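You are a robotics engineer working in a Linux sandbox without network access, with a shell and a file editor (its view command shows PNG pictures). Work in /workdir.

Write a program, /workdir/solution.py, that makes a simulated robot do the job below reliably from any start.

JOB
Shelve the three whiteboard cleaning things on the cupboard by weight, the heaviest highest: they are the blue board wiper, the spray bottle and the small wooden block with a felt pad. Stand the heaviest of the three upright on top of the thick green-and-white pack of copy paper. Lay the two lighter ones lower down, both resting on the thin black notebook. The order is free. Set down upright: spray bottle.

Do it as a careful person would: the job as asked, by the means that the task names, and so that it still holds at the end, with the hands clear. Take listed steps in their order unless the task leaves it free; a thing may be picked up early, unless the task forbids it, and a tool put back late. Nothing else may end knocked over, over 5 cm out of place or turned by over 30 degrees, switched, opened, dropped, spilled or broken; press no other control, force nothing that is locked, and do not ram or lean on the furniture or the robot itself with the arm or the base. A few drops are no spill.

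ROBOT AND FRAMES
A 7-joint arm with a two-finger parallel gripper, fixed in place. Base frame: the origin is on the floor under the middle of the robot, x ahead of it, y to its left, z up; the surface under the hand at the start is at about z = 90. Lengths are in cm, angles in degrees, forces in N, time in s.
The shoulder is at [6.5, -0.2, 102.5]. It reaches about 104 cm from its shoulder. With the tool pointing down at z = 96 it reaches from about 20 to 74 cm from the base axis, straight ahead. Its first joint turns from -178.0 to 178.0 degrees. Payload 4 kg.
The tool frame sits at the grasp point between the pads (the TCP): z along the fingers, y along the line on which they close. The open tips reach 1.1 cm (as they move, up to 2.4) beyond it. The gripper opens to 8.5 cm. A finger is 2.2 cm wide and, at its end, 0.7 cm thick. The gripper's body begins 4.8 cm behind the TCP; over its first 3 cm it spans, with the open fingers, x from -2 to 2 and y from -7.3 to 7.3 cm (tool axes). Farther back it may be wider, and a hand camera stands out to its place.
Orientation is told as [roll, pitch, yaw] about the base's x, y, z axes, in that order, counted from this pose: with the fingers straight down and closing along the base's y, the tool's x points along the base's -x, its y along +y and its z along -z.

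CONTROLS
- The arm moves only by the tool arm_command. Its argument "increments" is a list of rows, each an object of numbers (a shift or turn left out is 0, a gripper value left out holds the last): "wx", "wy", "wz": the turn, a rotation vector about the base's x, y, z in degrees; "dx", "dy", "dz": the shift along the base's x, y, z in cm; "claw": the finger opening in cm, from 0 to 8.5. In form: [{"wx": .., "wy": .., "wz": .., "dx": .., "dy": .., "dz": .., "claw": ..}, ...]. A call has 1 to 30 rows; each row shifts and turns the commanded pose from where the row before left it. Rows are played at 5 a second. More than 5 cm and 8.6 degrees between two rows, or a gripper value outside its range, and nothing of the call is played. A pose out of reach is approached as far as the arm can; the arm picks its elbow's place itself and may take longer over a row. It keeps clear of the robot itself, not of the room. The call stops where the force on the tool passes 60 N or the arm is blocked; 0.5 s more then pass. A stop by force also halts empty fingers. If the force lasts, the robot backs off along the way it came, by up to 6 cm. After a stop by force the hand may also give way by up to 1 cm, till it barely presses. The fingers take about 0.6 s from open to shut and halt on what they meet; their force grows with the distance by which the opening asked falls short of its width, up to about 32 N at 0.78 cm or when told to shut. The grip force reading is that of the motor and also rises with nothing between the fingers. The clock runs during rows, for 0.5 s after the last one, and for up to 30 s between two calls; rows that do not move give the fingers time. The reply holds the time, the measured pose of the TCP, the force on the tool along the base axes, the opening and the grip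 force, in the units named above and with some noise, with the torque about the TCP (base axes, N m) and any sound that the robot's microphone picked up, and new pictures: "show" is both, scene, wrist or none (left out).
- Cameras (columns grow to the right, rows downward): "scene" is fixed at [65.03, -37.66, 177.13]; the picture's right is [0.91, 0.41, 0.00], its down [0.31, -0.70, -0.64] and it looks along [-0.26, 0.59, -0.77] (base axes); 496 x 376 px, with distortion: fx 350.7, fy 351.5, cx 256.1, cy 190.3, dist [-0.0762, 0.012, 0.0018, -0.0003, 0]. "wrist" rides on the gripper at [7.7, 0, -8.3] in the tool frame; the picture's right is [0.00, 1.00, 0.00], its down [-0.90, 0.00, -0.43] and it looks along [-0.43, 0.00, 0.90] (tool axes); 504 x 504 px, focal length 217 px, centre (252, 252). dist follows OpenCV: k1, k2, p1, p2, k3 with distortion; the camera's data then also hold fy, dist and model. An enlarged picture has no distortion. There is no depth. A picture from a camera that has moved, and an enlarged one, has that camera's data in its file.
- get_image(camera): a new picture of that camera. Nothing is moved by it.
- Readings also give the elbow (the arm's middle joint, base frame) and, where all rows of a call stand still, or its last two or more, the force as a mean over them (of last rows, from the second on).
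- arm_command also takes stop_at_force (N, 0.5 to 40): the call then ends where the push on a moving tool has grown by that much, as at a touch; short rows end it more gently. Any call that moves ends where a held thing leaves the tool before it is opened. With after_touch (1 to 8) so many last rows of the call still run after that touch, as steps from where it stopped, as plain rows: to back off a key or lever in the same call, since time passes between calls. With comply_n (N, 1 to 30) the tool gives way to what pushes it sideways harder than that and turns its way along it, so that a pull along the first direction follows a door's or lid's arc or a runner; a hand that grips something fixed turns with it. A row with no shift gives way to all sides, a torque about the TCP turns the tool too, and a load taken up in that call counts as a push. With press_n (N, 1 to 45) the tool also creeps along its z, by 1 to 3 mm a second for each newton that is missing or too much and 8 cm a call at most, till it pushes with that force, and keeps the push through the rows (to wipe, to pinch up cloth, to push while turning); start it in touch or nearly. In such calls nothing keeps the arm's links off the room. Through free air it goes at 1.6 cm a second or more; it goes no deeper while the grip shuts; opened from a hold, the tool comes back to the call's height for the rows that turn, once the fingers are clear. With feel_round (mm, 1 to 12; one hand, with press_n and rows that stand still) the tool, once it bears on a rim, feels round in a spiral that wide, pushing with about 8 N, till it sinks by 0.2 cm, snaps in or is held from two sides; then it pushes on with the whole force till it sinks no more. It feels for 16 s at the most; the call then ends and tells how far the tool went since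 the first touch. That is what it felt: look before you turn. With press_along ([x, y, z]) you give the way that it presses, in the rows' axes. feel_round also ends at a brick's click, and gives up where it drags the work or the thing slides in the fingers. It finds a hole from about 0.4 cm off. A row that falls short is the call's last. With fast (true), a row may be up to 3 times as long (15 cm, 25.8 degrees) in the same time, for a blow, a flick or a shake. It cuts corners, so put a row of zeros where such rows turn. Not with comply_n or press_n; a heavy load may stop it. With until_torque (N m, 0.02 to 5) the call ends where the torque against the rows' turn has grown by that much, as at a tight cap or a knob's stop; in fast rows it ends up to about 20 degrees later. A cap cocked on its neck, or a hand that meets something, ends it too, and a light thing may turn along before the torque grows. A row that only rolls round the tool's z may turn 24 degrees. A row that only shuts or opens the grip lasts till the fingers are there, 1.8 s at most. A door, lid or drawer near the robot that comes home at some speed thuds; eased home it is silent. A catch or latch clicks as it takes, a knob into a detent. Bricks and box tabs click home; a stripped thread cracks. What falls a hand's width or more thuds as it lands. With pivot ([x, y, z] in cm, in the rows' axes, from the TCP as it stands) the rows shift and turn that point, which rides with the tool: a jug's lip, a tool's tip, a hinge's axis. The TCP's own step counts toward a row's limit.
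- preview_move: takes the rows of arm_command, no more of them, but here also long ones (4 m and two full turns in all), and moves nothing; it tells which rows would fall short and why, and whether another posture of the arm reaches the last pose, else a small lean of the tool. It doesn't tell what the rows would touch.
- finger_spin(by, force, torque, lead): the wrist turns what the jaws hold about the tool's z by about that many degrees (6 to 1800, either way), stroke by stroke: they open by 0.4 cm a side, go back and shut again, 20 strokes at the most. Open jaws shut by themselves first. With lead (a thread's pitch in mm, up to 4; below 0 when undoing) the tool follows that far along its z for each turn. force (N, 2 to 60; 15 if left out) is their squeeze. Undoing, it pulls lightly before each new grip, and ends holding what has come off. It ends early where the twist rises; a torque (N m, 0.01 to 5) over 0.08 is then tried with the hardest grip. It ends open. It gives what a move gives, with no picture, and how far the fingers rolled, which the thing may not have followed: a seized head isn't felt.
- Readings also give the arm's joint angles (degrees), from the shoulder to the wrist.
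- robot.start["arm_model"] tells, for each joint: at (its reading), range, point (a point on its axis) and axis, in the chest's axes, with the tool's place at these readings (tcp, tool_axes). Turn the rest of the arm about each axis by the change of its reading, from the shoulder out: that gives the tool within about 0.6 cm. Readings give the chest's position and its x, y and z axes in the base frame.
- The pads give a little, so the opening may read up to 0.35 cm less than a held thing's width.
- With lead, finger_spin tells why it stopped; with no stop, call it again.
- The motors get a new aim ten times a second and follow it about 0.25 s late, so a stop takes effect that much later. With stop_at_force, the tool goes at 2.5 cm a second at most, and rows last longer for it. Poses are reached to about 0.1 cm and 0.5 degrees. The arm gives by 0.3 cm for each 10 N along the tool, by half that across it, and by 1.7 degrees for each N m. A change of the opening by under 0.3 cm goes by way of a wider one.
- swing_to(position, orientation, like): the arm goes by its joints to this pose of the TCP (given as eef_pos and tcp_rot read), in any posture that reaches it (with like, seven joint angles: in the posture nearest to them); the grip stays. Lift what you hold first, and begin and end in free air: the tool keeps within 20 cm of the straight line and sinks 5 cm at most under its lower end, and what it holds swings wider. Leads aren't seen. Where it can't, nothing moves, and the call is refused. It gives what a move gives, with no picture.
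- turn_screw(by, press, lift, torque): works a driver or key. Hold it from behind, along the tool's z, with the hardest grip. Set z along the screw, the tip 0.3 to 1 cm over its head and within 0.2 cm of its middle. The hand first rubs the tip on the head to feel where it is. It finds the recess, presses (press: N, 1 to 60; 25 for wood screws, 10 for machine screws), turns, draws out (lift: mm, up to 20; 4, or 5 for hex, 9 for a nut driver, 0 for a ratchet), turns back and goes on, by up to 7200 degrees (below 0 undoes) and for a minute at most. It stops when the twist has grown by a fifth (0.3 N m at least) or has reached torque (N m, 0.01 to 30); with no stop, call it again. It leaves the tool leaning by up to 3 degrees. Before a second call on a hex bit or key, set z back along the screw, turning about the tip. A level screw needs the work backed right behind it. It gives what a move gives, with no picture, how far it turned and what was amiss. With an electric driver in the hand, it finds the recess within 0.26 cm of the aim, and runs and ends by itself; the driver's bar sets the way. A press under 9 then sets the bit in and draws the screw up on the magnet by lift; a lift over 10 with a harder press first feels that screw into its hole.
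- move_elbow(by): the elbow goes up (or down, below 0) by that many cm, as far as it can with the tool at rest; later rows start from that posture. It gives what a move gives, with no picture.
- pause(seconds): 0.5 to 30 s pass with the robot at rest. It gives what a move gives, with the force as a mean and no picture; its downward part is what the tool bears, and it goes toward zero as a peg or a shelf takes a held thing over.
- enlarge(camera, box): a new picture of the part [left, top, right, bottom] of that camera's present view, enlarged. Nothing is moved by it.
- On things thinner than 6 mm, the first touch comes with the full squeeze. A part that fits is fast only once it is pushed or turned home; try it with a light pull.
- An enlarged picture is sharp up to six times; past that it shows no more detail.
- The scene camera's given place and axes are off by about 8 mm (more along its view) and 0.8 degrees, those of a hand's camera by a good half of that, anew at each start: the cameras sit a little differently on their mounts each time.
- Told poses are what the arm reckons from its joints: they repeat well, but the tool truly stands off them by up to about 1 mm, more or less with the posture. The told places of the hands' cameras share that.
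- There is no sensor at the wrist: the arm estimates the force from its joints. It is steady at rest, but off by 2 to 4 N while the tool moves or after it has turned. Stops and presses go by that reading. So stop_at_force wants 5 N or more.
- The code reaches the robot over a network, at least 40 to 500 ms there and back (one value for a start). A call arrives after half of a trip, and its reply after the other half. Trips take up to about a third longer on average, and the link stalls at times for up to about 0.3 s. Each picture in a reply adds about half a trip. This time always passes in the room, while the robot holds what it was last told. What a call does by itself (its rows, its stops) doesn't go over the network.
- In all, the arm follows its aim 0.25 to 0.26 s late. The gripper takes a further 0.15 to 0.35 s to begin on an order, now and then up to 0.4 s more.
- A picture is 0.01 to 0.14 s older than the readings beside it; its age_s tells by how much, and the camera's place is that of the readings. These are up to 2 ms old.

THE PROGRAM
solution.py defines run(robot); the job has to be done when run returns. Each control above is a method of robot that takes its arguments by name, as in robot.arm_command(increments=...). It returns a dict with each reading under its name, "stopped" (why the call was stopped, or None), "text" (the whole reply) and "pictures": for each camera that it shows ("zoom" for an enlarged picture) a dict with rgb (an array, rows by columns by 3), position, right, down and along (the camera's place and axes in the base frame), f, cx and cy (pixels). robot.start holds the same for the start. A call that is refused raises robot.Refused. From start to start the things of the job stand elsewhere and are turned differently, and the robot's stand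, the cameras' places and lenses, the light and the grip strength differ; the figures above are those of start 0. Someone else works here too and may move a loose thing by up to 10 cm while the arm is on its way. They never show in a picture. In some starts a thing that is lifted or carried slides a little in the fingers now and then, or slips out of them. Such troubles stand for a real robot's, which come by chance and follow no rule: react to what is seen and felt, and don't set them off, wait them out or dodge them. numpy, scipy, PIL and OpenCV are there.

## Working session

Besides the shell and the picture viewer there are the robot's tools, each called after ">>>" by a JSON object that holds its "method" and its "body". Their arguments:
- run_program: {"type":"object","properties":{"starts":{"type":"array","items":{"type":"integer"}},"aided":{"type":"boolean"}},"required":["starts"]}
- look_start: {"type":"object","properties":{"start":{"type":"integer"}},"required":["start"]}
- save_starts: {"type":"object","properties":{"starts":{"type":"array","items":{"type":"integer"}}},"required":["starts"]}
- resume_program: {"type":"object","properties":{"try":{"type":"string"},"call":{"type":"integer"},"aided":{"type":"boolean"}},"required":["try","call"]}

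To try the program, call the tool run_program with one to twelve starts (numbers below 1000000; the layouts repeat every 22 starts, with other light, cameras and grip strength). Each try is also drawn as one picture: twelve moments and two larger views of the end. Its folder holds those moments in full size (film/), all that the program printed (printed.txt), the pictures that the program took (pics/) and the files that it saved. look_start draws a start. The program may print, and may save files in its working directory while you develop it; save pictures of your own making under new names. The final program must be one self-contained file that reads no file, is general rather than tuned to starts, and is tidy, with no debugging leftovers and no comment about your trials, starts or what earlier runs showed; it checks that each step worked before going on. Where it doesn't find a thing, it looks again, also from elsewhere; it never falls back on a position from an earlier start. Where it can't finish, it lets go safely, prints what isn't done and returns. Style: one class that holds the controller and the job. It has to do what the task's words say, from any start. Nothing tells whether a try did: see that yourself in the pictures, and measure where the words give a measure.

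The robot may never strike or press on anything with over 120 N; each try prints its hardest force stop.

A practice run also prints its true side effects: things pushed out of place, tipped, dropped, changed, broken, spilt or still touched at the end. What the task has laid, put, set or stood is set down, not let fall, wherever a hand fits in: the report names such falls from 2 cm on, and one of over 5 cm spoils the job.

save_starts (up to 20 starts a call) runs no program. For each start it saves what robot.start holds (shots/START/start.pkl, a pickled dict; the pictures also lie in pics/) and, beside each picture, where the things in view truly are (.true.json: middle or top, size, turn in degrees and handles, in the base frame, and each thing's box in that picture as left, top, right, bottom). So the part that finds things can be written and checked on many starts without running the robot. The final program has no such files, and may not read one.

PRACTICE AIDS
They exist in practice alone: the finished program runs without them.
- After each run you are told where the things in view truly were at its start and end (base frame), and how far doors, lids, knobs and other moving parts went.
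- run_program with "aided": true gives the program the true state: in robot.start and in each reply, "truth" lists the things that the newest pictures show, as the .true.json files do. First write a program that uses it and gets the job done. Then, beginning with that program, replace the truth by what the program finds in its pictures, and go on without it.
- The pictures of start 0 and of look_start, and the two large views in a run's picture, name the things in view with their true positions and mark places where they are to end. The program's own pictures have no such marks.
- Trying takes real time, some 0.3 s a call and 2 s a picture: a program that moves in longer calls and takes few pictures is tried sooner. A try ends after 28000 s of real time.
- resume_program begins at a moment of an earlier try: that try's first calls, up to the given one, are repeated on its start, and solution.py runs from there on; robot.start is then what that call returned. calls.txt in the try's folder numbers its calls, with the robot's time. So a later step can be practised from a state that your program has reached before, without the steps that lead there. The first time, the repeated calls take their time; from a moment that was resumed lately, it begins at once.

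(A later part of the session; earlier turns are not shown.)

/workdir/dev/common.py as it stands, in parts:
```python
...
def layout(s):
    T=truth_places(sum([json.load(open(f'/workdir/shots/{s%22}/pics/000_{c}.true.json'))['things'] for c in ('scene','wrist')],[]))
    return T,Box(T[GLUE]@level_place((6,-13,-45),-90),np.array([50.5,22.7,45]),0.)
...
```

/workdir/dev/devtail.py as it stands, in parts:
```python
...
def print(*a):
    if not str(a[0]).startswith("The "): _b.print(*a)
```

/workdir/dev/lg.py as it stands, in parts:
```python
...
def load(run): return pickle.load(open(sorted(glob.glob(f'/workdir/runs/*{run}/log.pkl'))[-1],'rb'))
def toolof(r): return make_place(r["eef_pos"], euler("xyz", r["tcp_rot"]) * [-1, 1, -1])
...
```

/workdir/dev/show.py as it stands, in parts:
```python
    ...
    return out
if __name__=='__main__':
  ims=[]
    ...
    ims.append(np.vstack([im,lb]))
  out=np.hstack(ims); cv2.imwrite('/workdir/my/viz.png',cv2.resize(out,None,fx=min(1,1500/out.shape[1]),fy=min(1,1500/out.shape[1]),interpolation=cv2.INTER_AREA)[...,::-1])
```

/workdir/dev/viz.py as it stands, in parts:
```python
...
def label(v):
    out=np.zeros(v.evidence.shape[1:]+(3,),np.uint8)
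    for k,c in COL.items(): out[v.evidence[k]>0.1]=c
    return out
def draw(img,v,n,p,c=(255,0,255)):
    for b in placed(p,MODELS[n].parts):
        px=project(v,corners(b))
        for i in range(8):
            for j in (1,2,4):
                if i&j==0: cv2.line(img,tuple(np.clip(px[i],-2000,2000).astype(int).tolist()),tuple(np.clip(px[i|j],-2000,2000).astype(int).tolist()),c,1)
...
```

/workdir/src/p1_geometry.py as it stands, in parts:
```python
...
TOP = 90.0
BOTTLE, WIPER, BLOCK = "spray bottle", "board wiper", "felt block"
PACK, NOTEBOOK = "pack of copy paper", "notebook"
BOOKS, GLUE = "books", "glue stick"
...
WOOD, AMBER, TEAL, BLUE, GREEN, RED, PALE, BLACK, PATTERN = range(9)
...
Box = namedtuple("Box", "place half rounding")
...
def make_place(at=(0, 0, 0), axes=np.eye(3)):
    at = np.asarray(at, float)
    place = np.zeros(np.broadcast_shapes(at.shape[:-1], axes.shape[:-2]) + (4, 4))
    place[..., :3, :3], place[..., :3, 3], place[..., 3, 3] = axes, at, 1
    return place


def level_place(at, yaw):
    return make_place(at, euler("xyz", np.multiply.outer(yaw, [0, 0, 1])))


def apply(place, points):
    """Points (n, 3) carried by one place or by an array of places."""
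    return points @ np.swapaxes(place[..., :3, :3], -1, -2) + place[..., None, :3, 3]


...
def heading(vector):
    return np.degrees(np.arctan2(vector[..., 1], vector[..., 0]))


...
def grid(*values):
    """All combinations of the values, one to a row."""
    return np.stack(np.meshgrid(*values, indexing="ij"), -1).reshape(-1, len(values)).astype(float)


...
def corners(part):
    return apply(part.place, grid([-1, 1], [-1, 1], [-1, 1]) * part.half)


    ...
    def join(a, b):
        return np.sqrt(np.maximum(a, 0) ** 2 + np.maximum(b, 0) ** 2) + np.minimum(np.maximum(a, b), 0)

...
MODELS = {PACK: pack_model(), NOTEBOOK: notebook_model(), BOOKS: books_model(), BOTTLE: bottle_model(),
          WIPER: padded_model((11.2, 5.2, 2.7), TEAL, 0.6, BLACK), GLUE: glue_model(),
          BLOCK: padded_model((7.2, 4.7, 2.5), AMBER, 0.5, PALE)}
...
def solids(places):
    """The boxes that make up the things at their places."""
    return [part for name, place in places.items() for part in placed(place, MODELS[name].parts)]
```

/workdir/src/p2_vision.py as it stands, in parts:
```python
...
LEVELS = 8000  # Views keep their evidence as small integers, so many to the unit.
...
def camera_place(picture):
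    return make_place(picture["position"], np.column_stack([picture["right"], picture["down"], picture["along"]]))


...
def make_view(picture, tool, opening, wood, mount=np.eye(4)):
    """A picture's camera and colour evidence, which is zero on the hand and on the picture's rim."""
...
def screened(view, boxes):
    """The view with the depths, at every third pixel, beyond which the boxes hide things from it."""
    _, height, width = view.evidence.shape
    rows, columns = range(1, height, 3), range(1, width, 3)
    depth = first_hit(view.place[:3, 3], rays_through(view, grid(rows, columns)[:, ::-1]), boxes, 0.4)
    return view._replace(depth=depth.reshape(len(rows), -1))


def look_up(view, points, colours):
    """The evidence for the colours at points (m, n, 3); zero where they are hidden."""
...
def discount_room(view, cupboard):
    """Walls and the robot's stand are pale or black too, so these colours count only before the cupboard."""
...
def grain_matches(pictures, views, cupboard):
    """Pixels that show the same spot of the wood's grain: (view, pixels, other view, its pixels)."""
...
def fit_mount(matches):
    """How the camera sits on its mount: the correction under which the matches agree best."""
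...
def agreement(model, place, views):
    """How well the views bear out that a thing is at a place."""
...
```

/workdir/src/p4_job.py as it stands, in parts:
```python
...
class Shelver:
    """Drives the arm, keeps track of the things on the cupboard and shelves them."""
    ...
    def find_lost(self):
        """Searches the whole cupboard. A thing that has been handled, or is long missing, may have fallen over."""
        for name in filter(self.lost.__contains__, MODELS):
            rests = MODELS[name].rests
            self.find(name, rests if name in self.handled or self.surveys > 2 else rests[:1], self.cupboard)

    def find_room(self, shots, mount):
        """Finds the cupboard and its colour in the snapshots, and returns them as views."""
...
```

>>> {"method": "run_program", "body": {"starts": [308,309,310,311,312,313,314,315,316,317,318]}}

```text
start 308: the program ran to its end; ended at 290 s after 134 calls; force stops 0; side effects: none; picture: runs/027_start308/film.png
truly, at the start (base frame, cm): alcohol spray bottle middle [23.2, 49.9, 101.2], turned -138.0 degrees; ream of paper middle [68.8, 12.4, 92.6], turned -44.0 degrees; felt cleaning block middle [20.7, 33.4, 91.2], turned 139.0 degrees; notebook middle [44.6, 35.3, 90.6], turned 166.0 degrees; board wiper middle [3.5, 54.2, 91.3], turned 158.0 degrees; glue stick middle [26.4, 44.8, 94.8], turned 45.0 degrees; alcohol spray bottle trigger middle [25.5, 51.9, 108.0], turned to -0.0 degrees (shut 0.0, open 20.0)
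truly, at the end (base frame, cm): alcohol spray bottle middle [70.1, 12.0, 106.4], turned -179.0 degrees; ream of paper middle [68.8, 12.4, 92.6], turned -44.0 degrees; felt cleaning block middle [45.4, 30.9, 92.5], turned 77.0 degrees; notebook middle [44.6, 35.3, 90.6], turned 166.0 degrees; board wiper middle [45.7, 40.3, 92.6], turned 166.0 degrees; glue stick middle [26.4, 44.8, 94.8], turned 45.0 degrees; book middle [22.4, 61.4, 101.7], turned -45.0 degrees; book middle [19.8, 64.1, 101.7], turned -45.0 degrees; book middle [17.2, 66.7, 101.7], turned -45.0 degrees
truly, parts that move: alcohol spray bottle trigger turns from 0 (shut) to 20 (open) degrees: -0 at the start, -0 to -0 on the way, -0 at the end
Setback: the spray bottle slipped out of the fingers
The spray bottle is on the pack of copy paper.
The board wiper is on the notebook.
The felt block is on the notebook.

start 309: the program ran to its end; ended at 199 s after 108 calls; force stops 0; side effects: none; picture: runs/027_start309/film.png
truly, at the start (base frame, cm): alcohol spray bottle middle [39.5, 54.9, 101.2], turned -107.0 degrees; ream of paper middle [67.5, 22.7, 92.6], turned -32.0 degrees; felt cleaning block middle [20.1, 56.7, 91.2], turned -158.0 degrees; notebook middle [32.9, 34.3, 90.6], turned -27.0 degrees; board wiper middle [3.6, 51.4, 91.3], turned 161.0 degrees
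truly, at the end (base frame, cm): alcohol spray bottle middle [69.1, 23.0, 106.4], turned -152.0 degrees; ream of paper middle [67.5, 22.7, 92.6], turned -32.0 degrees; felt cleaning block middle [31.2, 30.3, 92.5], turned -177.0 degrees; notebook middle [32.9, 34.3, 90.6], turned -27.0 degrees; board wiper middle [35.5, 38.8, 92.6], turned 152.0 degrees; alcohol spray bottle trigger middle [71.8, 24.4, 113.2], turned to -0.0 degrees (shut 0.0, open 20.0)
truly, parts that move: alcohol spray bottle trigger turns from 0 (shut) to 20 (open) degrees: -0 at the start, -0 to -0 on the way, -0 at the end
The spray bottle is on the pack of copy paper.
The board wiper is on the notebook.
The felt block is on the notebook.

start 310: the program ran to its end; ended at 209 s after 109 calls; force stops 0; side effects: none; picture: runs/027_start310/film.png
truly, at the start (base frame, cm): alcohol spray bottle middle [37.3, 61.7, 101.2], turned -173.0 degrees; ream of paper middle [57.3, 16.5, 92.6], turned 36.0 degrees; felt cleaning block middle [23.6, 55.8, 91.2], turned -45.0 degrees; notebook middle [41.1, 38.5, 90.6], turned -148.0 degrees; board wiper middle [7.6, 46.7, 91.3], turned -144.0 degrees; glue stick middle [22.9, 48.3, 94.8], turned 45.0 degrees; book middle [18.9, 65.0, 101.7], turned -45.0 degrees; book middle [16.3, 67.6, 101.7], turned -45.0 degrees; book middle [13.7, 70.2, 101.7], turned -45.0 degrees
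truly, at the end (base frame, cm): alcohol spray bottle middle [58.5, 15.4, 106.4], turned 141.0 degrees; ream of paper middle [57.3, 16.5, 92.6], turned 36.0 degrees; felt cleaning block middle [43.2, 34.5, 92.5], turned -60.0 degrees; notebook middle [41.1, 38.5, 90.6], turned -148.0 degrees; board wiper middle [38.5, 42.9, 92.6], turned -148.0 degrees; book middle [18.9, 65.0, 101.7], turned -45.0 degrees; glue stick middle [22.9, 48.3, 94.8], turned 45.0 degrees; book middle [16.3, 67.6, 101.7], turned -45.0 degrees; book middle [13.7, 70.2, 101.7], turned -45.0 degrees
truly, parts that move: alcohol spray bottle trigger turns from 0 (shut) to 20 (open) degrees: -0 at the start, -0 to -0 on the way, -0 at the end; left cupboard door slides from 0 (shut) to 335 (open) mm: 0 at the start, 0 to 0 on the way, 0 at the end
The spray bottle is on the pack of copy paper.
The board wiper is on the notebook.
The felt block is on the notebook.

start 311: the program ran to its end; ended at 216 s after 114 calls; force stops 0; side effects: none; picture: runs/027_start311/film.png
truly, at the start (base frame, cm): alcohol spray bottle middle [38.0, 61.1, 101.2], turned 154.0 degrees; ream of paper middle [68.4, 15.4, 92.6], turned 42.0 degrees; felt cleaning block middle [30.5, 32.7, 91.2], turned -175.0 degrees; notebook middle [54.5, 41.4, 90.6], turned -117.0 degrees; board wiper middle [27.6, 54.3, 91.3], turned -131.0 degrees; glue stick middle [26.4, 44.8, 94.8], turned 45.0 degrees; book middle [22.4, 61.4, 101.7], turned -45.0 degrees; book middle [19.8, 64.1, 101.7], turned -45.0 degrees; book middle [17.2, 66.7, 101.7], turned -45.0 degrees; alcohol spray bottle trigger middle [40.8, 59.7, 108.0], turned to -0.0 degrees (shut 0.0, open 20.0)
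truly, at the end (base frame, cm): alcohol spray bottle middle [69.9, 14.2, 106.4], turned 147.0 degrees; ream of paper middle [68.4, 15.4, 92.6], turned 42.0 degrees; felt cleaning block middle [57.8, 39.4, 92.5], turned 63.0 degrees; notebook middle [54.5, 41.4, 90.6], turned -117.0 degrees; board wiper middle [50.0, 43.6, 92.6], turned -117.0 degrees; alcohol spray bottle trigger middle [72.5, 12.6, 113.2], turned to -0.0 degrees (shut 0.0, open 20.0)
truly, parts that move: alcohol spray bottle trigger turns from 0 (shut) to 20 (open) degrees: -0 at the start, -0 to -0 on the way, -0 at the end
Setback: the felt block is no longer where it was
The spray bottle is on the pack of copy paper.
The board wiper is on the notebook.
The felt block is on the notebook.

start 312: the program ran to its end; ended at 204 s after 111 calls; force stops 0; side effects: none; picture: runs/027_start312/film.png
truly, at the start (base frame, cm): alcohol spray bottle middle [48.2, 41.5, 101.2], turned 119.0 degrees; ream of paper middle [64.6, 13.7, 92.6], turned -5.0 degrees; felt cleaning block middle [16.3, 32.0, 91.2], turned -132.0 degrees; notebook middle [35.6, 28.1, 90.6], turned -55.0 degrees; board wiper middle [9.1, 40.7, 91.3], turned -133.0 degrees; glue stick middle [22.8, 41.2, 94.8], turned 45.0 degrees; book middle [18.9, 57.9, 101.7], turned -45.0 degrees; book middle [16.3, 60.5, 101.7], turned -45.0 degrees; book middle [13.7, 63.1, 101.7], turned -45.0 degrees; alcohol spray bottle trigger middle [49.7, 38.9, 108.0], turned to -0.0 degrees (shut 0.0, open 20.0)
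truly, at the end (base frame, cm): alcohol spray bottle middle [64.4, 12.6, 106.4], turned 54.0 degrees; ream of paper middle [64.6, 13.7, 92.6], turned -5.0 degrees; felt cleaning block middle [30.0, 27.8, 92.5], turned -144.0 degrees; notebook middle [35.6, 28.1, 90.6], turned -55.0 degrees; board wiper middle [40.0, 30.5, 92.6], turned 125.0 degrees; alcohol spray bottle trigger middle [62.7, 10.2, 113.2], turned to -0.0 degrees (shut 0.0, open 20.0)
truly, parts that move: alcohol spray bottle trigger turns from 0 (shut) to 20 (open) degrees: -0 at the start, -0 to -0 on the way, -0 at the end; left cupboard door slides from 0 (shut) to 335 (open) mm: 0 at the start, 0 to 0 on the way, 0 at the end
Setback: the felt block is no longer where it was
The spray bottle is on the pack of copy paper.
The board wiper is on the notebook.
The felt block is on the notebook.

start 313: the program ran to its end; ended at 211 s after 103 calls; force stops 0; side effects: none; picture: runs/027_start313/film.png
truly, at the start (base frame, cm): alcohol spray bottle middle [22.7, 51.3, 101.2], turned -142.0 degrees; ream of paper middle [66.1, 7.6, 92.6], turned -145.0 degrees; felt cleaning block middle [15.8, 30.5, 91.2], turned -69.0 degrees; notebook middle [44.8, 32.2, 90.6], turned 55.0 degrees; board wiper middle [7.0, 47.3, 91.3], turned 98.0 degrees; alcohol spray bottle trigger middle [25.2, 53.2, 108.0], turned to -0.0 degrees (shut 0.0, open 20.0); book middle [18.9, 57.9, 101.7], turned -45.0 degrees; glue stick middle [22.8, 41.2, 94.8], turned 45.0 degrees; book middle [16.3, 60.5, 101.7], turned -45.0 degrees; book middle [13.7, 63.1, 101.7], turned -45.0 degrees
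truly, at the end (base frame, cm): alcohol spray bottle middle [62.5, 4.5, 106.4], turned -175.0 degrees; ream of paper middle [66.1, 7.6, 92.6], turned -145.0 degrees; felt cleaning block middle [49.6, 28.3, 92.5], turned -126.0 degrees; notebook middle [44.8, 32.2, 90.6], turned 55.0 degrees; board wiper middle [41.0, 35.5, 92.6], turned 54.0 degrees; book middle [18.9, 57.9, 101.7], turned -45.0 degrees; book middle [16.3, 60.5, 101.7], turned -45.0 degrees; book middle [13.7, 63.1, 101.7], turned -45.0 degrees; glue stick middle [22.8, 41.2, 94.8], turned 45.0 degrees
truly, parts that move: alcohol spray bottle trigger turns from 0 (shut) to 20 (open) degrees: -0 at the start, -0 to -0 on the way, -0 at the end
The spray bottle is on the pack of copy paper.
The board wiper is on the notebook.
The felt block is on the notebook.

start 314: the program ran to its end; ended at 500 s after 259 calls; force stops 0; side effects: none; picture: runs/027_start314/film.png
truly, at the start (base frame, cm): alcohol spray bottle middle [55.5, 21.7, 101.2], turned 0.0 degrees; ream of paper middle [42.6, -36.6, 92.6], turned -13.0 degrees; felt cleaning block middle [39.7, 23.3, 91.2], turned 35.0 degrees; notebook middle [40.7, -5.7, 90.6], turned 36.0 degrees; board wiper middle [36.8, 36.1, 91.3], turned 28.0 degrees; glue stick middle [45.3, 13.0, 94.8], turned 0.0 degrees; alcohol spray bottle trigger middle [52.4, 21.7, 108.0], turned to -0.0 degrees (shut 0.0, open 20.0); book middle [54.3, 27.6, 101.7], turned -90.0 degrees
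truly, at the end (base frame, cm): alcohol spray bottle middle [43.1, -35.9, 106.4], turned -88.0 degrees; ream of paper middle [42.6, -36.6, 92.6], turned -13.0 degrees; felt cleaning block middle [44.2, -9.7, 92.5], turned 36.0 degrees; notebook middle [40.7, -5.7, 90.6], turned 36.0 degrees; board wiper middle [42.1, 41.7, 91.3], turned 16.0 degrees; book middle [54.3, 27.6, 101.7], turned -90.0 degrees; glue stick middle [45.3, 13.0, 94.8], turned 0.0 degrees; book middle [54.3, 31.3, 101.7], turned -90.0 degrees; book middle [54.3, 35.0, 101.7], turned -90.0 degrees
truly, parts that move: alcohol spray bottle trigger turns from 0 (shut) to 20 (open) degrees: -0 at the start, -0 to -0 on the way, -0 at the end
Setback: the board wiper is no longer where it was
Setback: the board wiper slipped out of the fingers
Setback: not seen: board wiper
Setback: not seen: board wiper
Setback: the fingers did not close on the board wiper as expected
Setback: not seen: board wiper
Setback: not seen: board wiper
Setback: the board wiper is no longer where it was
Setback: the fingers did not close on the board wiper as expected
Setback: not seen: board wiper
The spray bottle is on the pack of copy paper.
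Not done: the board wiper is not known to be on the notebook.
The felt block is on the notebook.

start 315: the program ran to its end; ended at 259 s after 105 calls; force stops 0; side effects: none; picture: runs/027_start315/film.png
truly, at the start (base frame, cm): alcohol spray bottle middle [30.9, 59.4, 101.2], turned -13.0 degrees; ream of paper middle [64.9, 14.7, 92.6], turned 36.0 degrees; felt cleaning block middle [15.8, 39.7, 91.2], turned -157.0 degrees; notebook middle [46.3, 37.5, 90.6], turned -63.0 degrees; board wiper middle [11.9, 49.4, 91.3], turned -159.0 degrees; glue stick middle [22.9, 48.3, 94.8], turned 45.0 degrees; alcohol spray bottle trigger middle [27.9, 60.0, 108.0], turned to -0.0 degrees (shut 0.0, open 20.0); book middle [18.9, 65.0, 101.7], turned -45.0 degrees; book middle [16.3, 67.6, 101.7], turned -45.0 degrees; book middle [13.7, 70.2, 101.7], turned -45.0 degrees
truly, at the end (base frame, cm): alcohol spray bottle middle [64.7, 14.8, 106.4], turned -38.0 degrees; ream of paper middle [64.9, 14.7, 92.6], turned 36.0 degrees; felt cleaning block middle [42.4, 36.2, 92.5], turned -156.0 degrees; notebook middle [46.3, 37.5, 90.6], turned -63.0 degrees; board wiper middle [50.8, 39.8, 92.6], turned 117.0 degrees; alcohol spray bottle trigger middle [62.3, 16.7, 113.2], turned to -0.0 degrees (shut 0.0, open 20.0)
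truly, parts that move: alcohol spray bottle trigger turns from 0 (shut) to 20 (open) degrees: -0 at the start, -0 to -0 on the way, -0 at the end; left cupboard door slides from 0 (shut) to 335 (open) mm: 0 at the start, 0 to 0 on the way, 0 at the end
The spray bottle is on the pack of copy paper.
The board wiper is on the notebook.
The felt block is on the notebook.

start 316: the program ran to its end; ended at 211 s after 117 calls; force stops 0; side effects: none; picture: runs/027_start316/film.png
truly, at the start (base frame, cm): alcohol spray bottle middle [36.0, 50.8, 101.2], turned -158.0 degrees; ream of paper middle [63.9, 9.4, 92.6], turned 126.0 degrees; felt cleaning block middle [27.5, 33.3, 91.2], turned -139.0 degrees; notebook middle [47.7, 40.5, 90.6], turned -34.0 degrees; board wiper middle [14.6, 50.4, 91.3], turned 149.0 degrees
truly, at the end (base frame, cm): alcohol spray bottle middle [65.2, 9.0, 106.4], turned -174.0 degrees; ream of paper middle [63.9, 9.4, 92.6], turned 126.0 degrees; felt cleaning block middle [42.8, 37.9, 92.5], turned -124.0 degrees; notebook middle [47.7, 40.5, 90.6], turned -34.0 degrees; board wiper middle [50.7, 44.1, 92.6], turned 146.0 degrees; alcohol spray bottle trigger middle [68.2, 9.3, 113.2], turned to -0.0 degrees (shut 0.0, open 20.0)
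truly, parts that move: alcohol spray bottle trigger turns from 0 (shut) to 20 (open) degrees: -0 at the start, -0 to -0 on the way, -0 at the end
Setback: the board wiper is no longer where it was
The spray bottle is on the pack of copy paper.
The board wiper is on the notebook.
The felt block is on the notebook.

start 317: the program ran to its end; ended at 254 s after 113 calls; force stops 0; side effects: none; picture: runs/027_start317/film.png
truly, at the start (base frame, cm): alcohol spray bottle middle [46.4, 58.3, 101.2], turned -147.0 degrees; ream of paper middle [62.4, 15.2, 92.6], turned 121.0 degrees; felt cleaning block middle [22.7, 41.1, 91.2], turned 42.0 degrees; notebook middle [38.7, 34.6, 90.6], turned 141.0 degrees; board wiper middle [27.7, 62.9, 91.3], turned 60.0 degrees; glue stick middle [22.9, 48.3, 94.8], turned 45.0 degrees; book middle [18.9, 65.0, 101.7], turned -45.0 degrees; book middle [16.3, 67.6, 101.7], turned -45.0 degrees; book middle [13.7, 70.2, 101.7], turned -45.0 degrees
truly, at the end (base frame, cm): alcohol spray bottle middle [63.7, 14.8, 106.4], turned 166.0 degrees; ream of paper middle [62.4, 15.2, 92.6], turned 121.0 degrees; felt cleaning block middle [42.6, 39.3, 92.5], turned -39.0 degrees; notebook middle [38.7, 34.6, 90.6], turned 141.0 degrees; board wiper middle [35.8, 30.8, 92.6], turned -39.0 degrees; alcohol spray bottle trigger middle [66.7, 14.0, 113.2], turned to -0.0 degrees (shut 0.0, open 20.0)
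truly, parts that move: alcohol spray bottle trigger turns from 0 (shut) to 20 (open) degrees: -0 at the start, -0 to -0 on the way, -0 at the end
Setback: the board wiper is no longer where it was
The spray bottle is on the pack of copy paper.
The board wiper is on the notebook.
The felt block is on the notebook.

start 318: the program ran to its end; ended at 254 s after 133 calls; force stops 0; side effects: none; picture: runs/027_start318/film.png
truly, at the start (base frame, cm): alcohol spray bottle middle [53.6, 57.4, 101.2], turned 7.0 degrees; ream of paper middle [74.7, 16.1, 92.6], turned -124.0 degrees; felt cleaning block middle [23.3, 36.6, 91.2], turned 129.0 degrees; notebook middle [51.1, 29.0, 90.6], turned 135.0 degrees; board wiper middle [29.5, 52.1, 91.3], turned 45.0 degrees; glue stick middle [33.5, 44.8, 94.8], turned 45.0 degrees; book middle [29.5, 61.4, 101.7], turned -45.0 degrees; book middle [26.9, 64.1, 101.7], turned -45.0 degrees; book middle [24.3, 66.7, 101.7], turned -45.0 degrees; alcohol spray bottle trigger middle [50.6, 57.0, 108.0], turned to -0.0 degrees (shut 0.0, open 20.0)
truly, at the end (base frame, cm): alcohol spray bottle middle [74.4, 16.6, 106.4], turned -20.0 degrees; ream of paper middle [74.7, 16.1, 92.6], turned -124.0 degrees; felt cleaning block middle [55.4, 31.2, 92.5], turned 46.0 degrees; notebook middle [51.1, 29.0, 90.6], turned 135.0 degrees; board wiper middle [47.2, 25.9, 92.6], turned -44.0 degrees; book middle [29.5, 61.4, 101.7], turned -45.0 degrees; glue stick middle [33.5, 44.8, 94.8], turned 45.0 degrees; book middle [26.9, 64.1, 101.7], turned -45.0 degrees; book middle [24.3, 66.7, 101.7], turned -45.0 degrees
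truly, parts that move: alcohol spray bottle trigger turns from 0 (shut) to 20 (open) degrees: -0 at the start, -0 to -0 on the way, -0 at the end
Setback: the spray bottle slipped out of the fingers
The spray bottle is on the pack of copy paper.
The board wiper is on the notebook.
The felt block is on the notebook.
```

View /workdir/runs/027_start314/film.png

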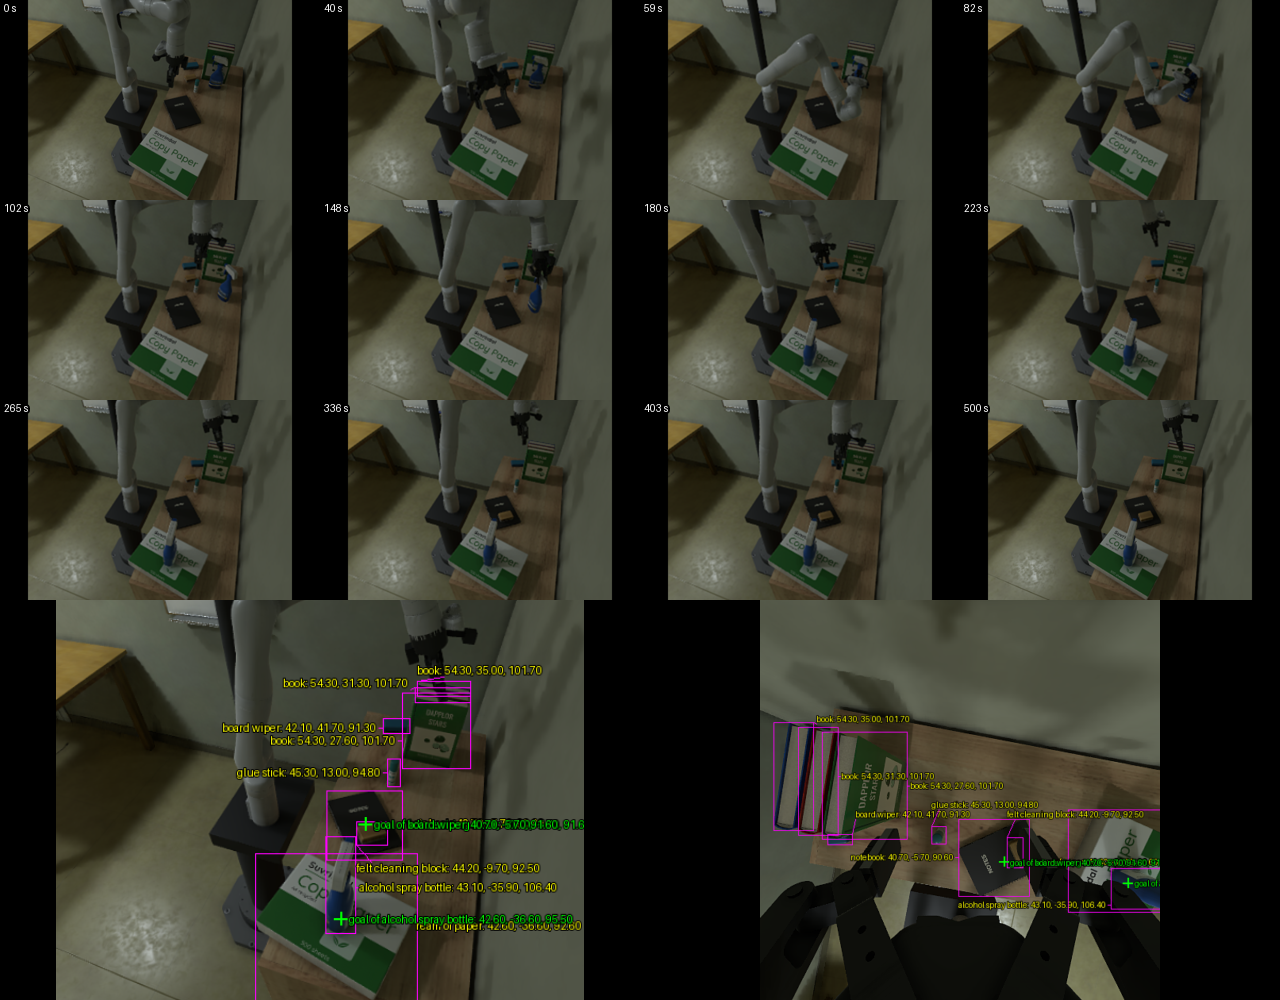

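```bash
cd /workdir/runs/027_start314; ls; ls pics | wc -l; ls pics | tail -6; sed -n 40,80p calls.txt | cut -c1-110; cat pics/$(ls pics | grep json | tail -1) | head -c 700; cat /workdir/dev/common.py | head -40
```

```text
calls.txt
film
film.png
pics
printed.txt
solution.py
226
293_wrist.json
293_wrist.png
295_wrist.json
295_wrist.png
297_wrist.json
297_wrist.png
40 83.0 s arm_command
41 85.0 s arm_command
42 86.6 s arm_command
43 87.9 s arm_command
44 90.7 s arm_command
45 90.8 s get_image
46 94.5 s arm_command
47 94.6 s get_image
48 98.1 s arm_command
49 98.2 s get_image
50 102.1 s arm_command
51 102.2 s get_image
52 105.7 s arm_command
53 105.9 s get_image
54 121.8 s arm_command
55 124.3 s arm_command
56 124.4 s get_image
57 127.9 s arm_command
58 128.0 s get_image
59 129.8 s arm_command
60 131.6 s arm_command
61 131.8 s get_image
62 134.3 s arm_command
63 134.4 s get_image
64 136.6 s arm_command
65 136.8 s get_image
66 139.0 s arm_command
67 139.1 s get_image
68 141.5 s arm_command
69 143.6 s arm_command
70 143.7 s get_image
71 148.4 s arm_command
72 148.6 s get_image
73 152.9 s arm_command
74 153.0 s get_image
75 155.9 s arm_command
76 156.0 s get_image
77 161.4 s arm_command
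78 161.6 s get_image
79 165.8 s arm_command
80 167.0 s arm_command
{"position": [56.63, 9.72, 139.1], "right": [0.1859, -0.9826, 0.0026], "down": [-0.9821, -0.1857, 0.0289], "along": [-0.0279, -0.008, -0.9996], "f": 217.4, "cx": 252.0, "cy": 252.0, "age_s": 0.015}import pickle,sys,time,json,glob
exec(''.join(open(f).read() for f in sorted(glob.glob('/workdir/src/p*.py'))))
np.set_printoptions(precision=2,suppress=True,linewidth=220)
def truth_places(things):
    out={}
    for t in things:
        n=t['name']; 
        if 'yaw' not in t: continue
        at=np.r_[t['centre'][:2],t['foot_top_z'][0]]
        if n=='alcohol spray bottle': out[BOTTLE]=level_place(at,t['yaw']+180)@make_place((-0.85,0,0))
        if n=='ream of paper': out[PACK]=level_place(at,t['yaw'])
        if n=='notebook': out[NOTEBOOK]=level_place(at,t['yaw']+90)
        if n=='board wiper': out[WIPER]=level_place(at,t['yaw'])
        if n=='felt cleaning block': out[BLOCK]=level_place(at,t['yaw'])
        if n=='glue stick':
            out[GLUE]=g=level_place(at,t['yaw']); out[BOOKS]=g@level_place((9.0,18.3,0),-90)
    return out
def layout(s):
    T=truth_places(sum([json.load(open(f'/workdir/shots/{s%22}/pics/000_{c}.true.json'))['things'] for c in ('scene','wrist')],[]))
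    return T,Box(T[GLUE]@level_place((6,-13,-45),-90),np.array([50.5,22.7,45]),0.)
def err(n,p,t):
    d=(p-t)[:3,3]; per=MODELS[n].period; a=(heading(p[:3,0])-heading(t[:3,0])+per/2)%per-per/2
    return np.r_[d[:2],a]
```

```bash
cd /workdir/dev; cat > up.py <<'E'
from common import *
import os
def pics(run):
    out={}
    for f in sorted(glob.glob(f'/workdir/runs/{run}/pics/*_wrist.json')):
        p=json.load(open(f)); p['rgb']=cv2.imread(f[:-4]+'png')[...,::-1].copy(); out[int(os.path.basename(f)[:3])]=p
    return out
if __name__=='__main__':
    P=pics(sys.argv[1])
    if len(sys.argv)==2 or sys.argv[2]=='-l':
        lo=int(sys.argv[3]) if len(sys.argv)>3 else 0
        print(' '.join('%d:%s'%(n,','.join('%d'%x for x in p['position'])) for n,p in P.items() if n>=lo))
    else:
        ims=[cv2.putText(P[int(a)]['rgb'],a,(5,20),0,0.7,(255,255,0),2) for a in sys.argv[2:]]
        while len(ims)%3: ims.append(0*ims[0])
        cv2.imwrite('/workdir/my/viz.png',np.vstack([np.hstack(ims[i:i+3]) for i in range(0,len(ims),3)])[...,::-1])
E
python3 up.py 027_start314 -l 95
```

```text
97:43,-39,131 103:42,-34,136 106:41,-12,128 109:40,11,120 111:37,36,112 114:38,36,110 117:38,37,107 119:35,35,117 122:41,41,112 126:42,41,110 128:43,41,107 130:44,42,105 132:44,42,103 136:44,42,106 139:36,37,118 141:44,26,127 144:52,15,136 147:54,-8,136 150:46,-27,136 152:46,-27,138 155:44,-34,138 157:55,-15,138 159:56,9,138 160:56,9,138 164:48,16,125 166:39,22,112 169:40,23,110 172:40,23,107 174:41,24,105 176:42,24,103 179:42,24,106 181:39,18,109 184:40,4,111 186:46,-8,107 191:43,-10,113 194:47,-23,134 197:53,-3,134 199:49,19,134 203:41,28,123 205:34,38,112 208:35,38,110 210:36,38,108 212:38,38,107 214:39,40,105 219:32,39,112 221:42,27,124 223:52,15,136 225:54,-8,136 227:46,-27,136 230:46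,-27,138 232:44,-34,138 234:55,-15,138 236:56,9,138 237:56,9,138 239:49,19,134 242:53,-3,134 244:47,-23,134 247:43,-1,127 249:37,18,120 252:32,37,112 255:34,37,110 257:34,40,108 259:36,40,107 261:38,41,105 263:31,40,112 266:30,40,112 270:32,40,110 272:34,40,109 274:36,40,107 276:40,41,105 280:33,40,112 282:43,27,124 284:52,15,136 287:54,-8,136 289:46,-27,136 291:46,-27,138 293:44,-34,139 295:55,-15,139 297:56,9,139
```

```bash
cd /workdir/dev; python3 up.py 027_start314 136 139 141 144 199 214
```

```text
(no output)
```

View /workdir/my/viz.png

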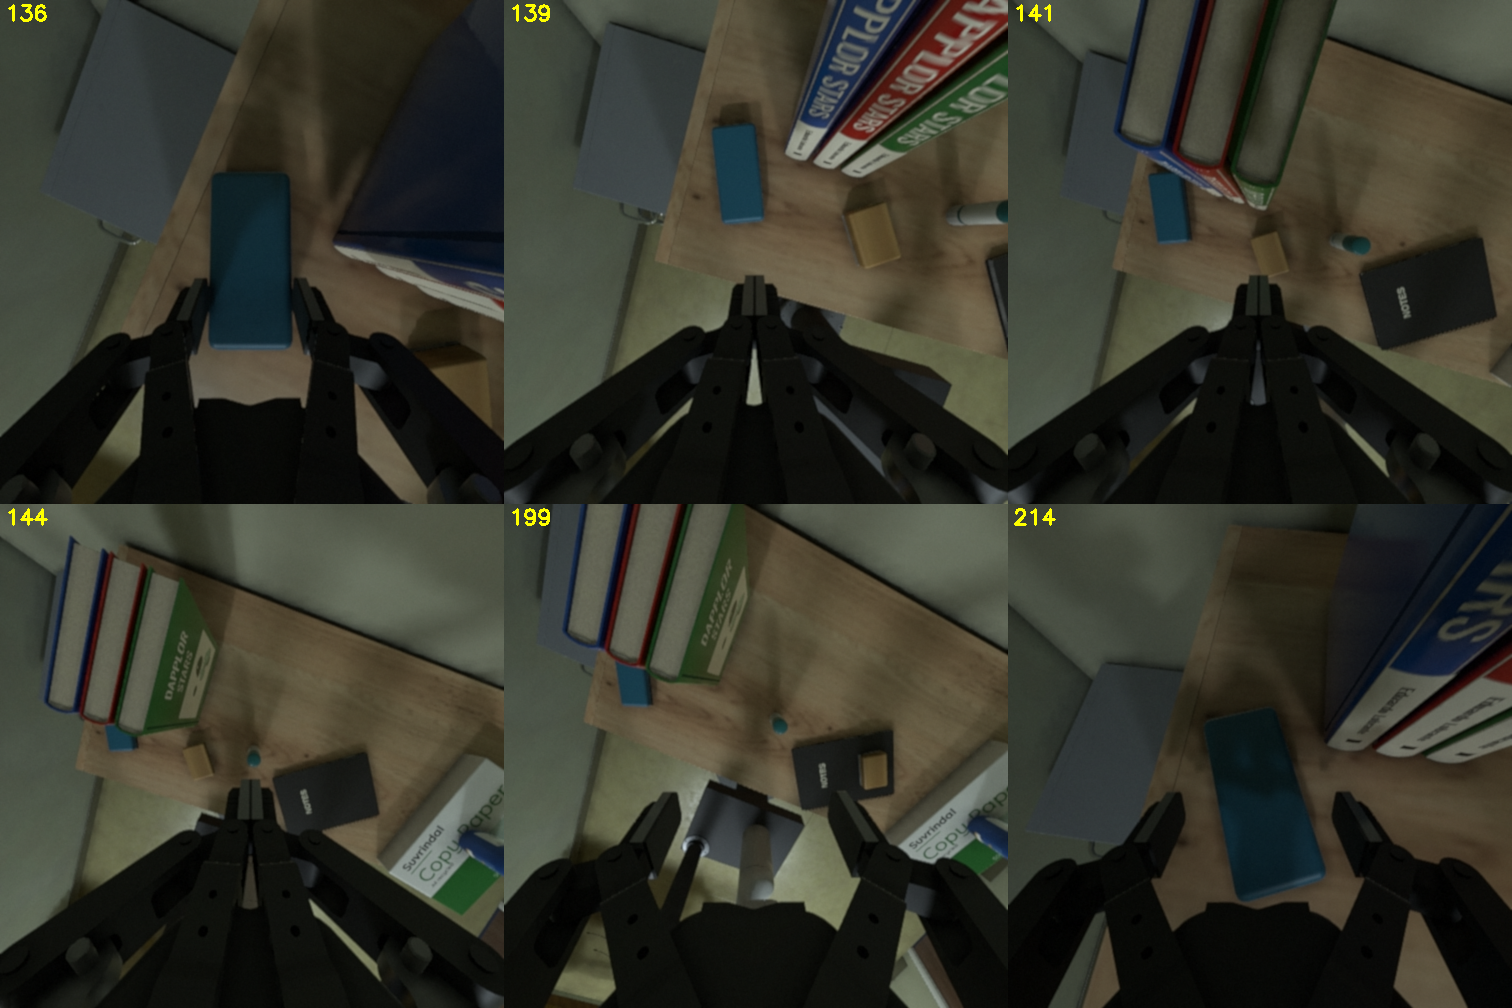

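```bash
cd /workdir/dev; python3 up.py 027_start314 -l | cut -c1-300; cat viz.py | head -30; cat > r314.py <<'E'
from up import *
from viz import label,draw
P=pics('027_start314')
CT=make_place([7.7,0,-8.3],np.column_stack([[0,1,0],[-0.903,0,-0.43],[-0.43,0,0.903]]))
def shot(n,o=8.5): p=P[n]; return p,camera_place(p)@np.linalg.inv(CT),o
class R: start={'eef_pos':[0,0,0],'tcp_rot':[0,0,0]}
Shelver.trace=lambda *a:None
s=Shelver(R); first=list(P)[:6]; print(first)
shots=[shot(n) for n in first[1:]]
views=s.find_room(shots,np.eye(4)); mount=fit_mount(grain_matches([x[0] for x in shots],views,s.cupboard)); views=s.find_room(shots,mount)
for v in views: discount_room(v,s.cupboard)
s.mount=mount; s.sightings={n:views for n in MODELS}; s.find_lost()
print(s.cupboard.place[:3,3],s.cupboard.half,heading(s.cupboard.place[:3,0]),corners(s.cupboard)[1::2],s.lost)
for k,p in s.places.items(): print(k,p[:3,3],heading(p[:3,0]).round())
T,C=layout(314); print(corners(C)[1::2])
def view(n,o=8.5):
    v=make_view(*shot(n,o),s.wood,mount); discount_room(v,s.cupboard); return v
W=level_place((42.1,41.7,90),16); ims=[]
known={k:s.places[k] for k in (BOOKS,GLUE,NOTEBOOK,PACK,BLOCK)}
for n,o in ((139,0),(141,0),(144,0),(147,8.5),(150,8.5),(199,8.5),(214,8.5)):
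    v=screened(view(n,o),solids(known)); print(n,agreement(MODELS[WIPER],W,[v]))
    lb=label(v._replace(evidence=v.evidence/LEVELS))
    for k,pl in known.items(): draw(lb,v,k,pl)
    ims.append(lb)
cv2.imwrite('/workdir/my/viz.png',np.hstack([ims[0],ims[2],ims[6]])[...,::-1])
E
python3 r314.py
```

```text
0:28,-10,126 1:28,-10,125 5:52,-15,136 7:47,-27,136 9:54,-6,136 12:51,18,136 15:56,9,138 17:55,-15,138 20:44,-34,138 24:46,-17,132 27:48,-5,124 29:55,4,115 33:55,6,115 35:54,9,115 38:54,11,114 40:56,14,114 44:56,14,117 47:60,8,117 57:55,0,113 60:51,11,126 62:49,19,134 65:53,-3,134 67:47,-23,134 71:5
from common import *
COL={WOOD:(200,160,110),AMBER:(255,160,0),TEAL:(0,220,220),BLUE:(0,60,255),GREEN:(0,200,0),RED:(255,0,0),PALE:(255,255,255),BLACK:(90,90,90)}
def label(v):
    out=np.zeros(v.evidence.shape[1:]+(3,),np.uint8)
    for k,c in COL.items(): out[v.evidence[k]>0.1]=c
    return out
def draw(img,v,n,p,c=(255,0,255)):
    for b in placed(p,MODELS[n].parts):
        px=project(v,corners(b))
        for i in range(8):
            for j in (1,2,4):
                if i&j==0: cv2.line(img,tuple(np.clip(px[i],-2000,2000).astype(int).tolist()),tuple(np.clip(px[i|j],-2000,2000).astype(int).tolist()),c,1)
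def dots(img,v,n,p):
    M=MODELS[n]; pts,w=facing(v,p[None],M.skin)
    for q,ww,c in zip(project(v,pts[0]),w[0],M.skin.colours):
        if ww>0 and 0<q[0]<503 and 0<q[1]<503: img[int(q[1]),int(q[0])]=COL[c]
if __name__=='__main__':
  rows=[]
  for s in map(int,sys.argv[1:]):
    L=pickle.load(open(f'/workdir/runs/007_start{s}/log.pkl','rb')); T=truth_places(L[0]['truth'])
    wood=wood_colour(L); V=[make_view(p,make_place(p['tcp'],p['R']),8.5,wood) for p in L]
    cup=layout(s)[1]
    for v in V: discount_room(v,cup)
    ims=[p['rgb'].copy() for p in L]
    for im,v in zip(ims,V): dots(im,v,BOOKS,T[BOOKS])
    print([np.round(agreement(MODELS[BOOKS],T[BOOKS],[v],[]),2) for v in V])
    rows+=[np.hstack(ims[2:]),np.hstack([label(v) for v in V[2:]])]
  cv2.imwrite('/workdir/my/viz.png',np.vstack(rows)[...,::-1])
[0, 1, 5, 7, 9, 12]
[52.   -7.75 45.  ] [42.75 22.5  45.  ] -90.00000000000003 [[ 29.5  35.   90. ]
 [ 74.5  35.   90. ]
 [ 29.5 -50.5  90. ]
 [ 74.5 -50.5  90. ]] {'books'}
pack of copy paper [ 43.07 -37.06  90.  ] -13.0
notebook [41.03 -5.66 90.  ] 125.0
spray bottle [56.29 21.53 90.  ] 178.0
board wiper [36.69 35.99 90.  ] -154.0
glue stick [45.14 12.73 90.  ] -43.0
felt block [39.75 23.24 90.  ] -142.0
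[[ 28.6  50.5  90. ]
 [ 74.   50.5  90. ]
 [ 28.6 -50.5  90. ]
 [ 74.  -50.5  90. ]]Traceback (most recent call last):
  File "/workdir/dev/r314.py", line 19, in <module>
    known={k:s.places[k] for k in (BOOKS,GLUE,NOTEBOOK,PACK,BLOCK)}
             ~~~~~~~~^^^
KeyError: 'books'
```

```bash
cd /workdir/dev; cat > cup0.py <<'E'
from lg import *
out=[]
for f in sorted(sum([glob.glob(f'/workdir/runs/{a}*/log.pkl') for a in ('013','014','015','020','024','026')],[])):
    L=pickle.load(open(f,'rb')); shots=[]; st=int(f.split('start')[1][:-8])
    for name,k,r,t in L:
        if name=='trace': break
        if 'eef_pos' in r: R=r
        if name=='get_image': shots.append((r['pictures']['wrist'],toolof(R),8.5))
    out.append((st,shots,r['wood'],r['mount'],r['cupboard']))
pickle.dump(out,open('cup.pkl','wb'))
import collections
D=collections.defaultdict(list)
for st,shots,wood,mount,cup in out:
    C=layout(st)[1]; c=apply(np.linalg.inv(C.place),corners(Box(*cup)))
    D[st%22].append('%.0f,%.0f'%(c[:,0].min(),c[:,0].max()))
for k in sorted(D): print(k,layout(k)[1].place[:2,3],heading(layout(k)[1].place[:3,0]).round(),*D[k])
E
python3 cup0.py
```

```text
0 [39.84 39.85] -45.0 -49,51 -49,51 -49,51
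1 [36.34 43.35] -45.0 -49,51 -47,51
2 [36.34 43.35] -45.0 -49,51 -49,51
3 [39.84 39.85] -45.0 -49,51 -49,51 -49,51 -49,51
4 [36.24 36.25] -45.0 -49,51 -49,51 -49,51
5 [36.24 36.25] -45.0 -49,51 -49,51 -49,51 -49,51 -49,51
6 [51.3  0. ] -90.0 -49,51 -36,49 -49,43 -36,50 -36,47 -37,50 -37,50
7 [36.34 43.35] -45.0 -49,51 -48,51 -49,51 -48,51
8 [43.34 36.25] -45.0 -49,51
9 [36.34 43.35] -45.0 -49,51 -49,51
10 [46.94 39.85] -45.0 -49,51 -49,51
11 [32.74 39.85] -45.0 -48,51 -49,51
12 [43.34 36.25] -45.0 -49,51 -49,51
13 [51.3  0. ] -90.0 -49,42 -50,42
14 [36.24 36.25] -45.0 -49,51 -49,51
15 [39.84 39.85] -45.0 -49,51 -49,51 -49,51 -49,51 -49,51 -48,51
16 [39.84 39.85] -45.0 -49,51 -49,51
17 [43.34 36.25] -45.0 -49,50 -49,51 -48,51
19 [36.34 43.35] -45.0 -49,51
20 [39.84 46.85] -45.0 -49,51 -49,51 -49,51
21 [32.74 39.85] -45.0 -49,51 -49,51 -49,51
```

```bash
cd /workdir/dev; cat > cup1.py <<'E'
from common import *
import collections
D=collections.defaultdict(list)
def largest_patch(mask):
    mask = cv2.morphologyEx(mask.astype(np.uint8), cv2.MORPH_OPEN, np.ones((4, 4), np.uint8))
    _, labels = cv2.connectedComponents(cv2.dilate(mask, np.ones((7, 7), np.uint8)))
    return (labels == np.bincount(labels.ravel(), mask.ravel()).argmax()) & (mask > 0)
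def fc(views):
    axis = np.arange(-110, 110, 0.5)
    plane = grid(axis, axis, [TOP]).reshape(len(axis), len(axis), 3)
    votes = np.sign([look_up(view, plane, WOOD) for view in views])
    spots = plane[largest_patch(votes.sum(0) >= (2 if len(views) > 3 else 1))]
    centre, size, yaw = cv2.minAreaRect(spots[:, :2].astype(np.float32))
    place = level_place((*centre, TOP / 2), yaw + (90 if size[1] > size[0] else 0))
    if place[:2, 1] @ place[:2, 3] < 0:
        place = place @ level_place((0, 0, 0), 180)
    along, across, _ = np.moveaxis(apply(np.linalg.inv(place), plane), 2, 0)
    ends = along[largest_patch((votes > 0).any(0) & (np.abs(across) < min(size) / 2))]
    return Box(place @ make_place(((ends.min()+ends.max())/2,0,0)), np.array([np.ptp(ends), min(size), TOP]) / 2, 0.0)
for st,shots,wood,mount,cup in pickle.load(open('cup.pkl','rb')):
    V=[make_view(*s,wood,mount) for s in shots]; C=layout(st)[1]; txt=''
    for vs in (V[:2],V):
        c=apply(np.linalg.inv(C.place),corners(fc(vs))); txt+='%.0f,%.0f>'%(c[:,0].min(),c[:,0].max())
    D[st%22].append(txt[:-1])
for k in sorted(D): print(k,*D[k])
E
python3 cup1.py
```

```text
0 -49,51>-49,51 -42,51>-49,51 -25,51>-49,51
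1 -44,52>-49,51 -34,51>-49,51
2 -45,51>-49,51 -43,51>-49,51
3 -48,51>-49,51 -48,51>-49,51 -49,51>-49,51 -48,51>-49,51
4 -49,52>-49,51 -49,51>-49,51 -49,51>-49,51
5 -49,51>-49,51 -49,51>-49,51 -51,53>-49,51 -49,51>-49,51 -49,51>-49,51
6 -50,43>-50,51 -49,48>-50,51 -50,30>-50,51 -49,51>-50,51 -50,46>-62,51 -49,50>-50,51 -49,50>-49,50
7 -49,51>-49,51 -48,51>-49,51 -49,51>-49,51 -44,51>-49,51
8 -49,51>-49,51
9 -44,51>-49,51 -49,51>-49,51
10 -49,51>-49,51 -49,51>-50,51
11 -26,51>-49,51 -49,51>-49,51
12 -49,51>-49,51 -49,51>-49,51
13 -50,31>-50,51 -50,34>-50,51
14 -50,52>-49,51 -49,51>-49,51
15 -50,51>-49,51 -26,52>-49,51 -49,51>-49,51 -38,51>-49,51 -49,51>-49,51 -49,51>-49,51
16 -49,51>-49,51 -49,51>-49,51
17 -49,51>-49,51 -49,51>-49,51 -49,51>-49,51
19 -49,51>-49,51
20 -49,51>-49,51 -47,51>-49,52 -49,51>-49,51
21 -43,51>-49,51 -46,51>-49,51 -47,51>-49,51
```

```bash
cd /workdir/dev; cat > cup2.py <<'E'
exec(open('cup1.py').read().split('for st,')[0])
ims=[]
for st,shots,wood,mount,cup in pickle.load(open('cup.pkl','rb')):
    if st%22 not in (6,13): continue
    V=[make_view(*s,wood,mount) for s in shots]
    plane=grid(np.arange(10,95,0.5),np.arange(-75,75,0.5),[TOP]).reshape(170,300,3)
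    v=np.sign([look_up(x,plane,WOOD) for x in V]); pos=(v>0).sum(0)
    ims.append(np.dstack([np.clip(pos*70,0,255),(v.sum(0)>=2)*160,(v<0).sum(0)*30]).astype(np.uint8)[::-1,::-1])
cv2.imwrite('/workdir/my/viz.png',np.vstack([np.hstack(ims[i:i+3]) for i in (0,3,6)])[...,::-1])
E
python3 cup2.py
```

```text
(no output)
```

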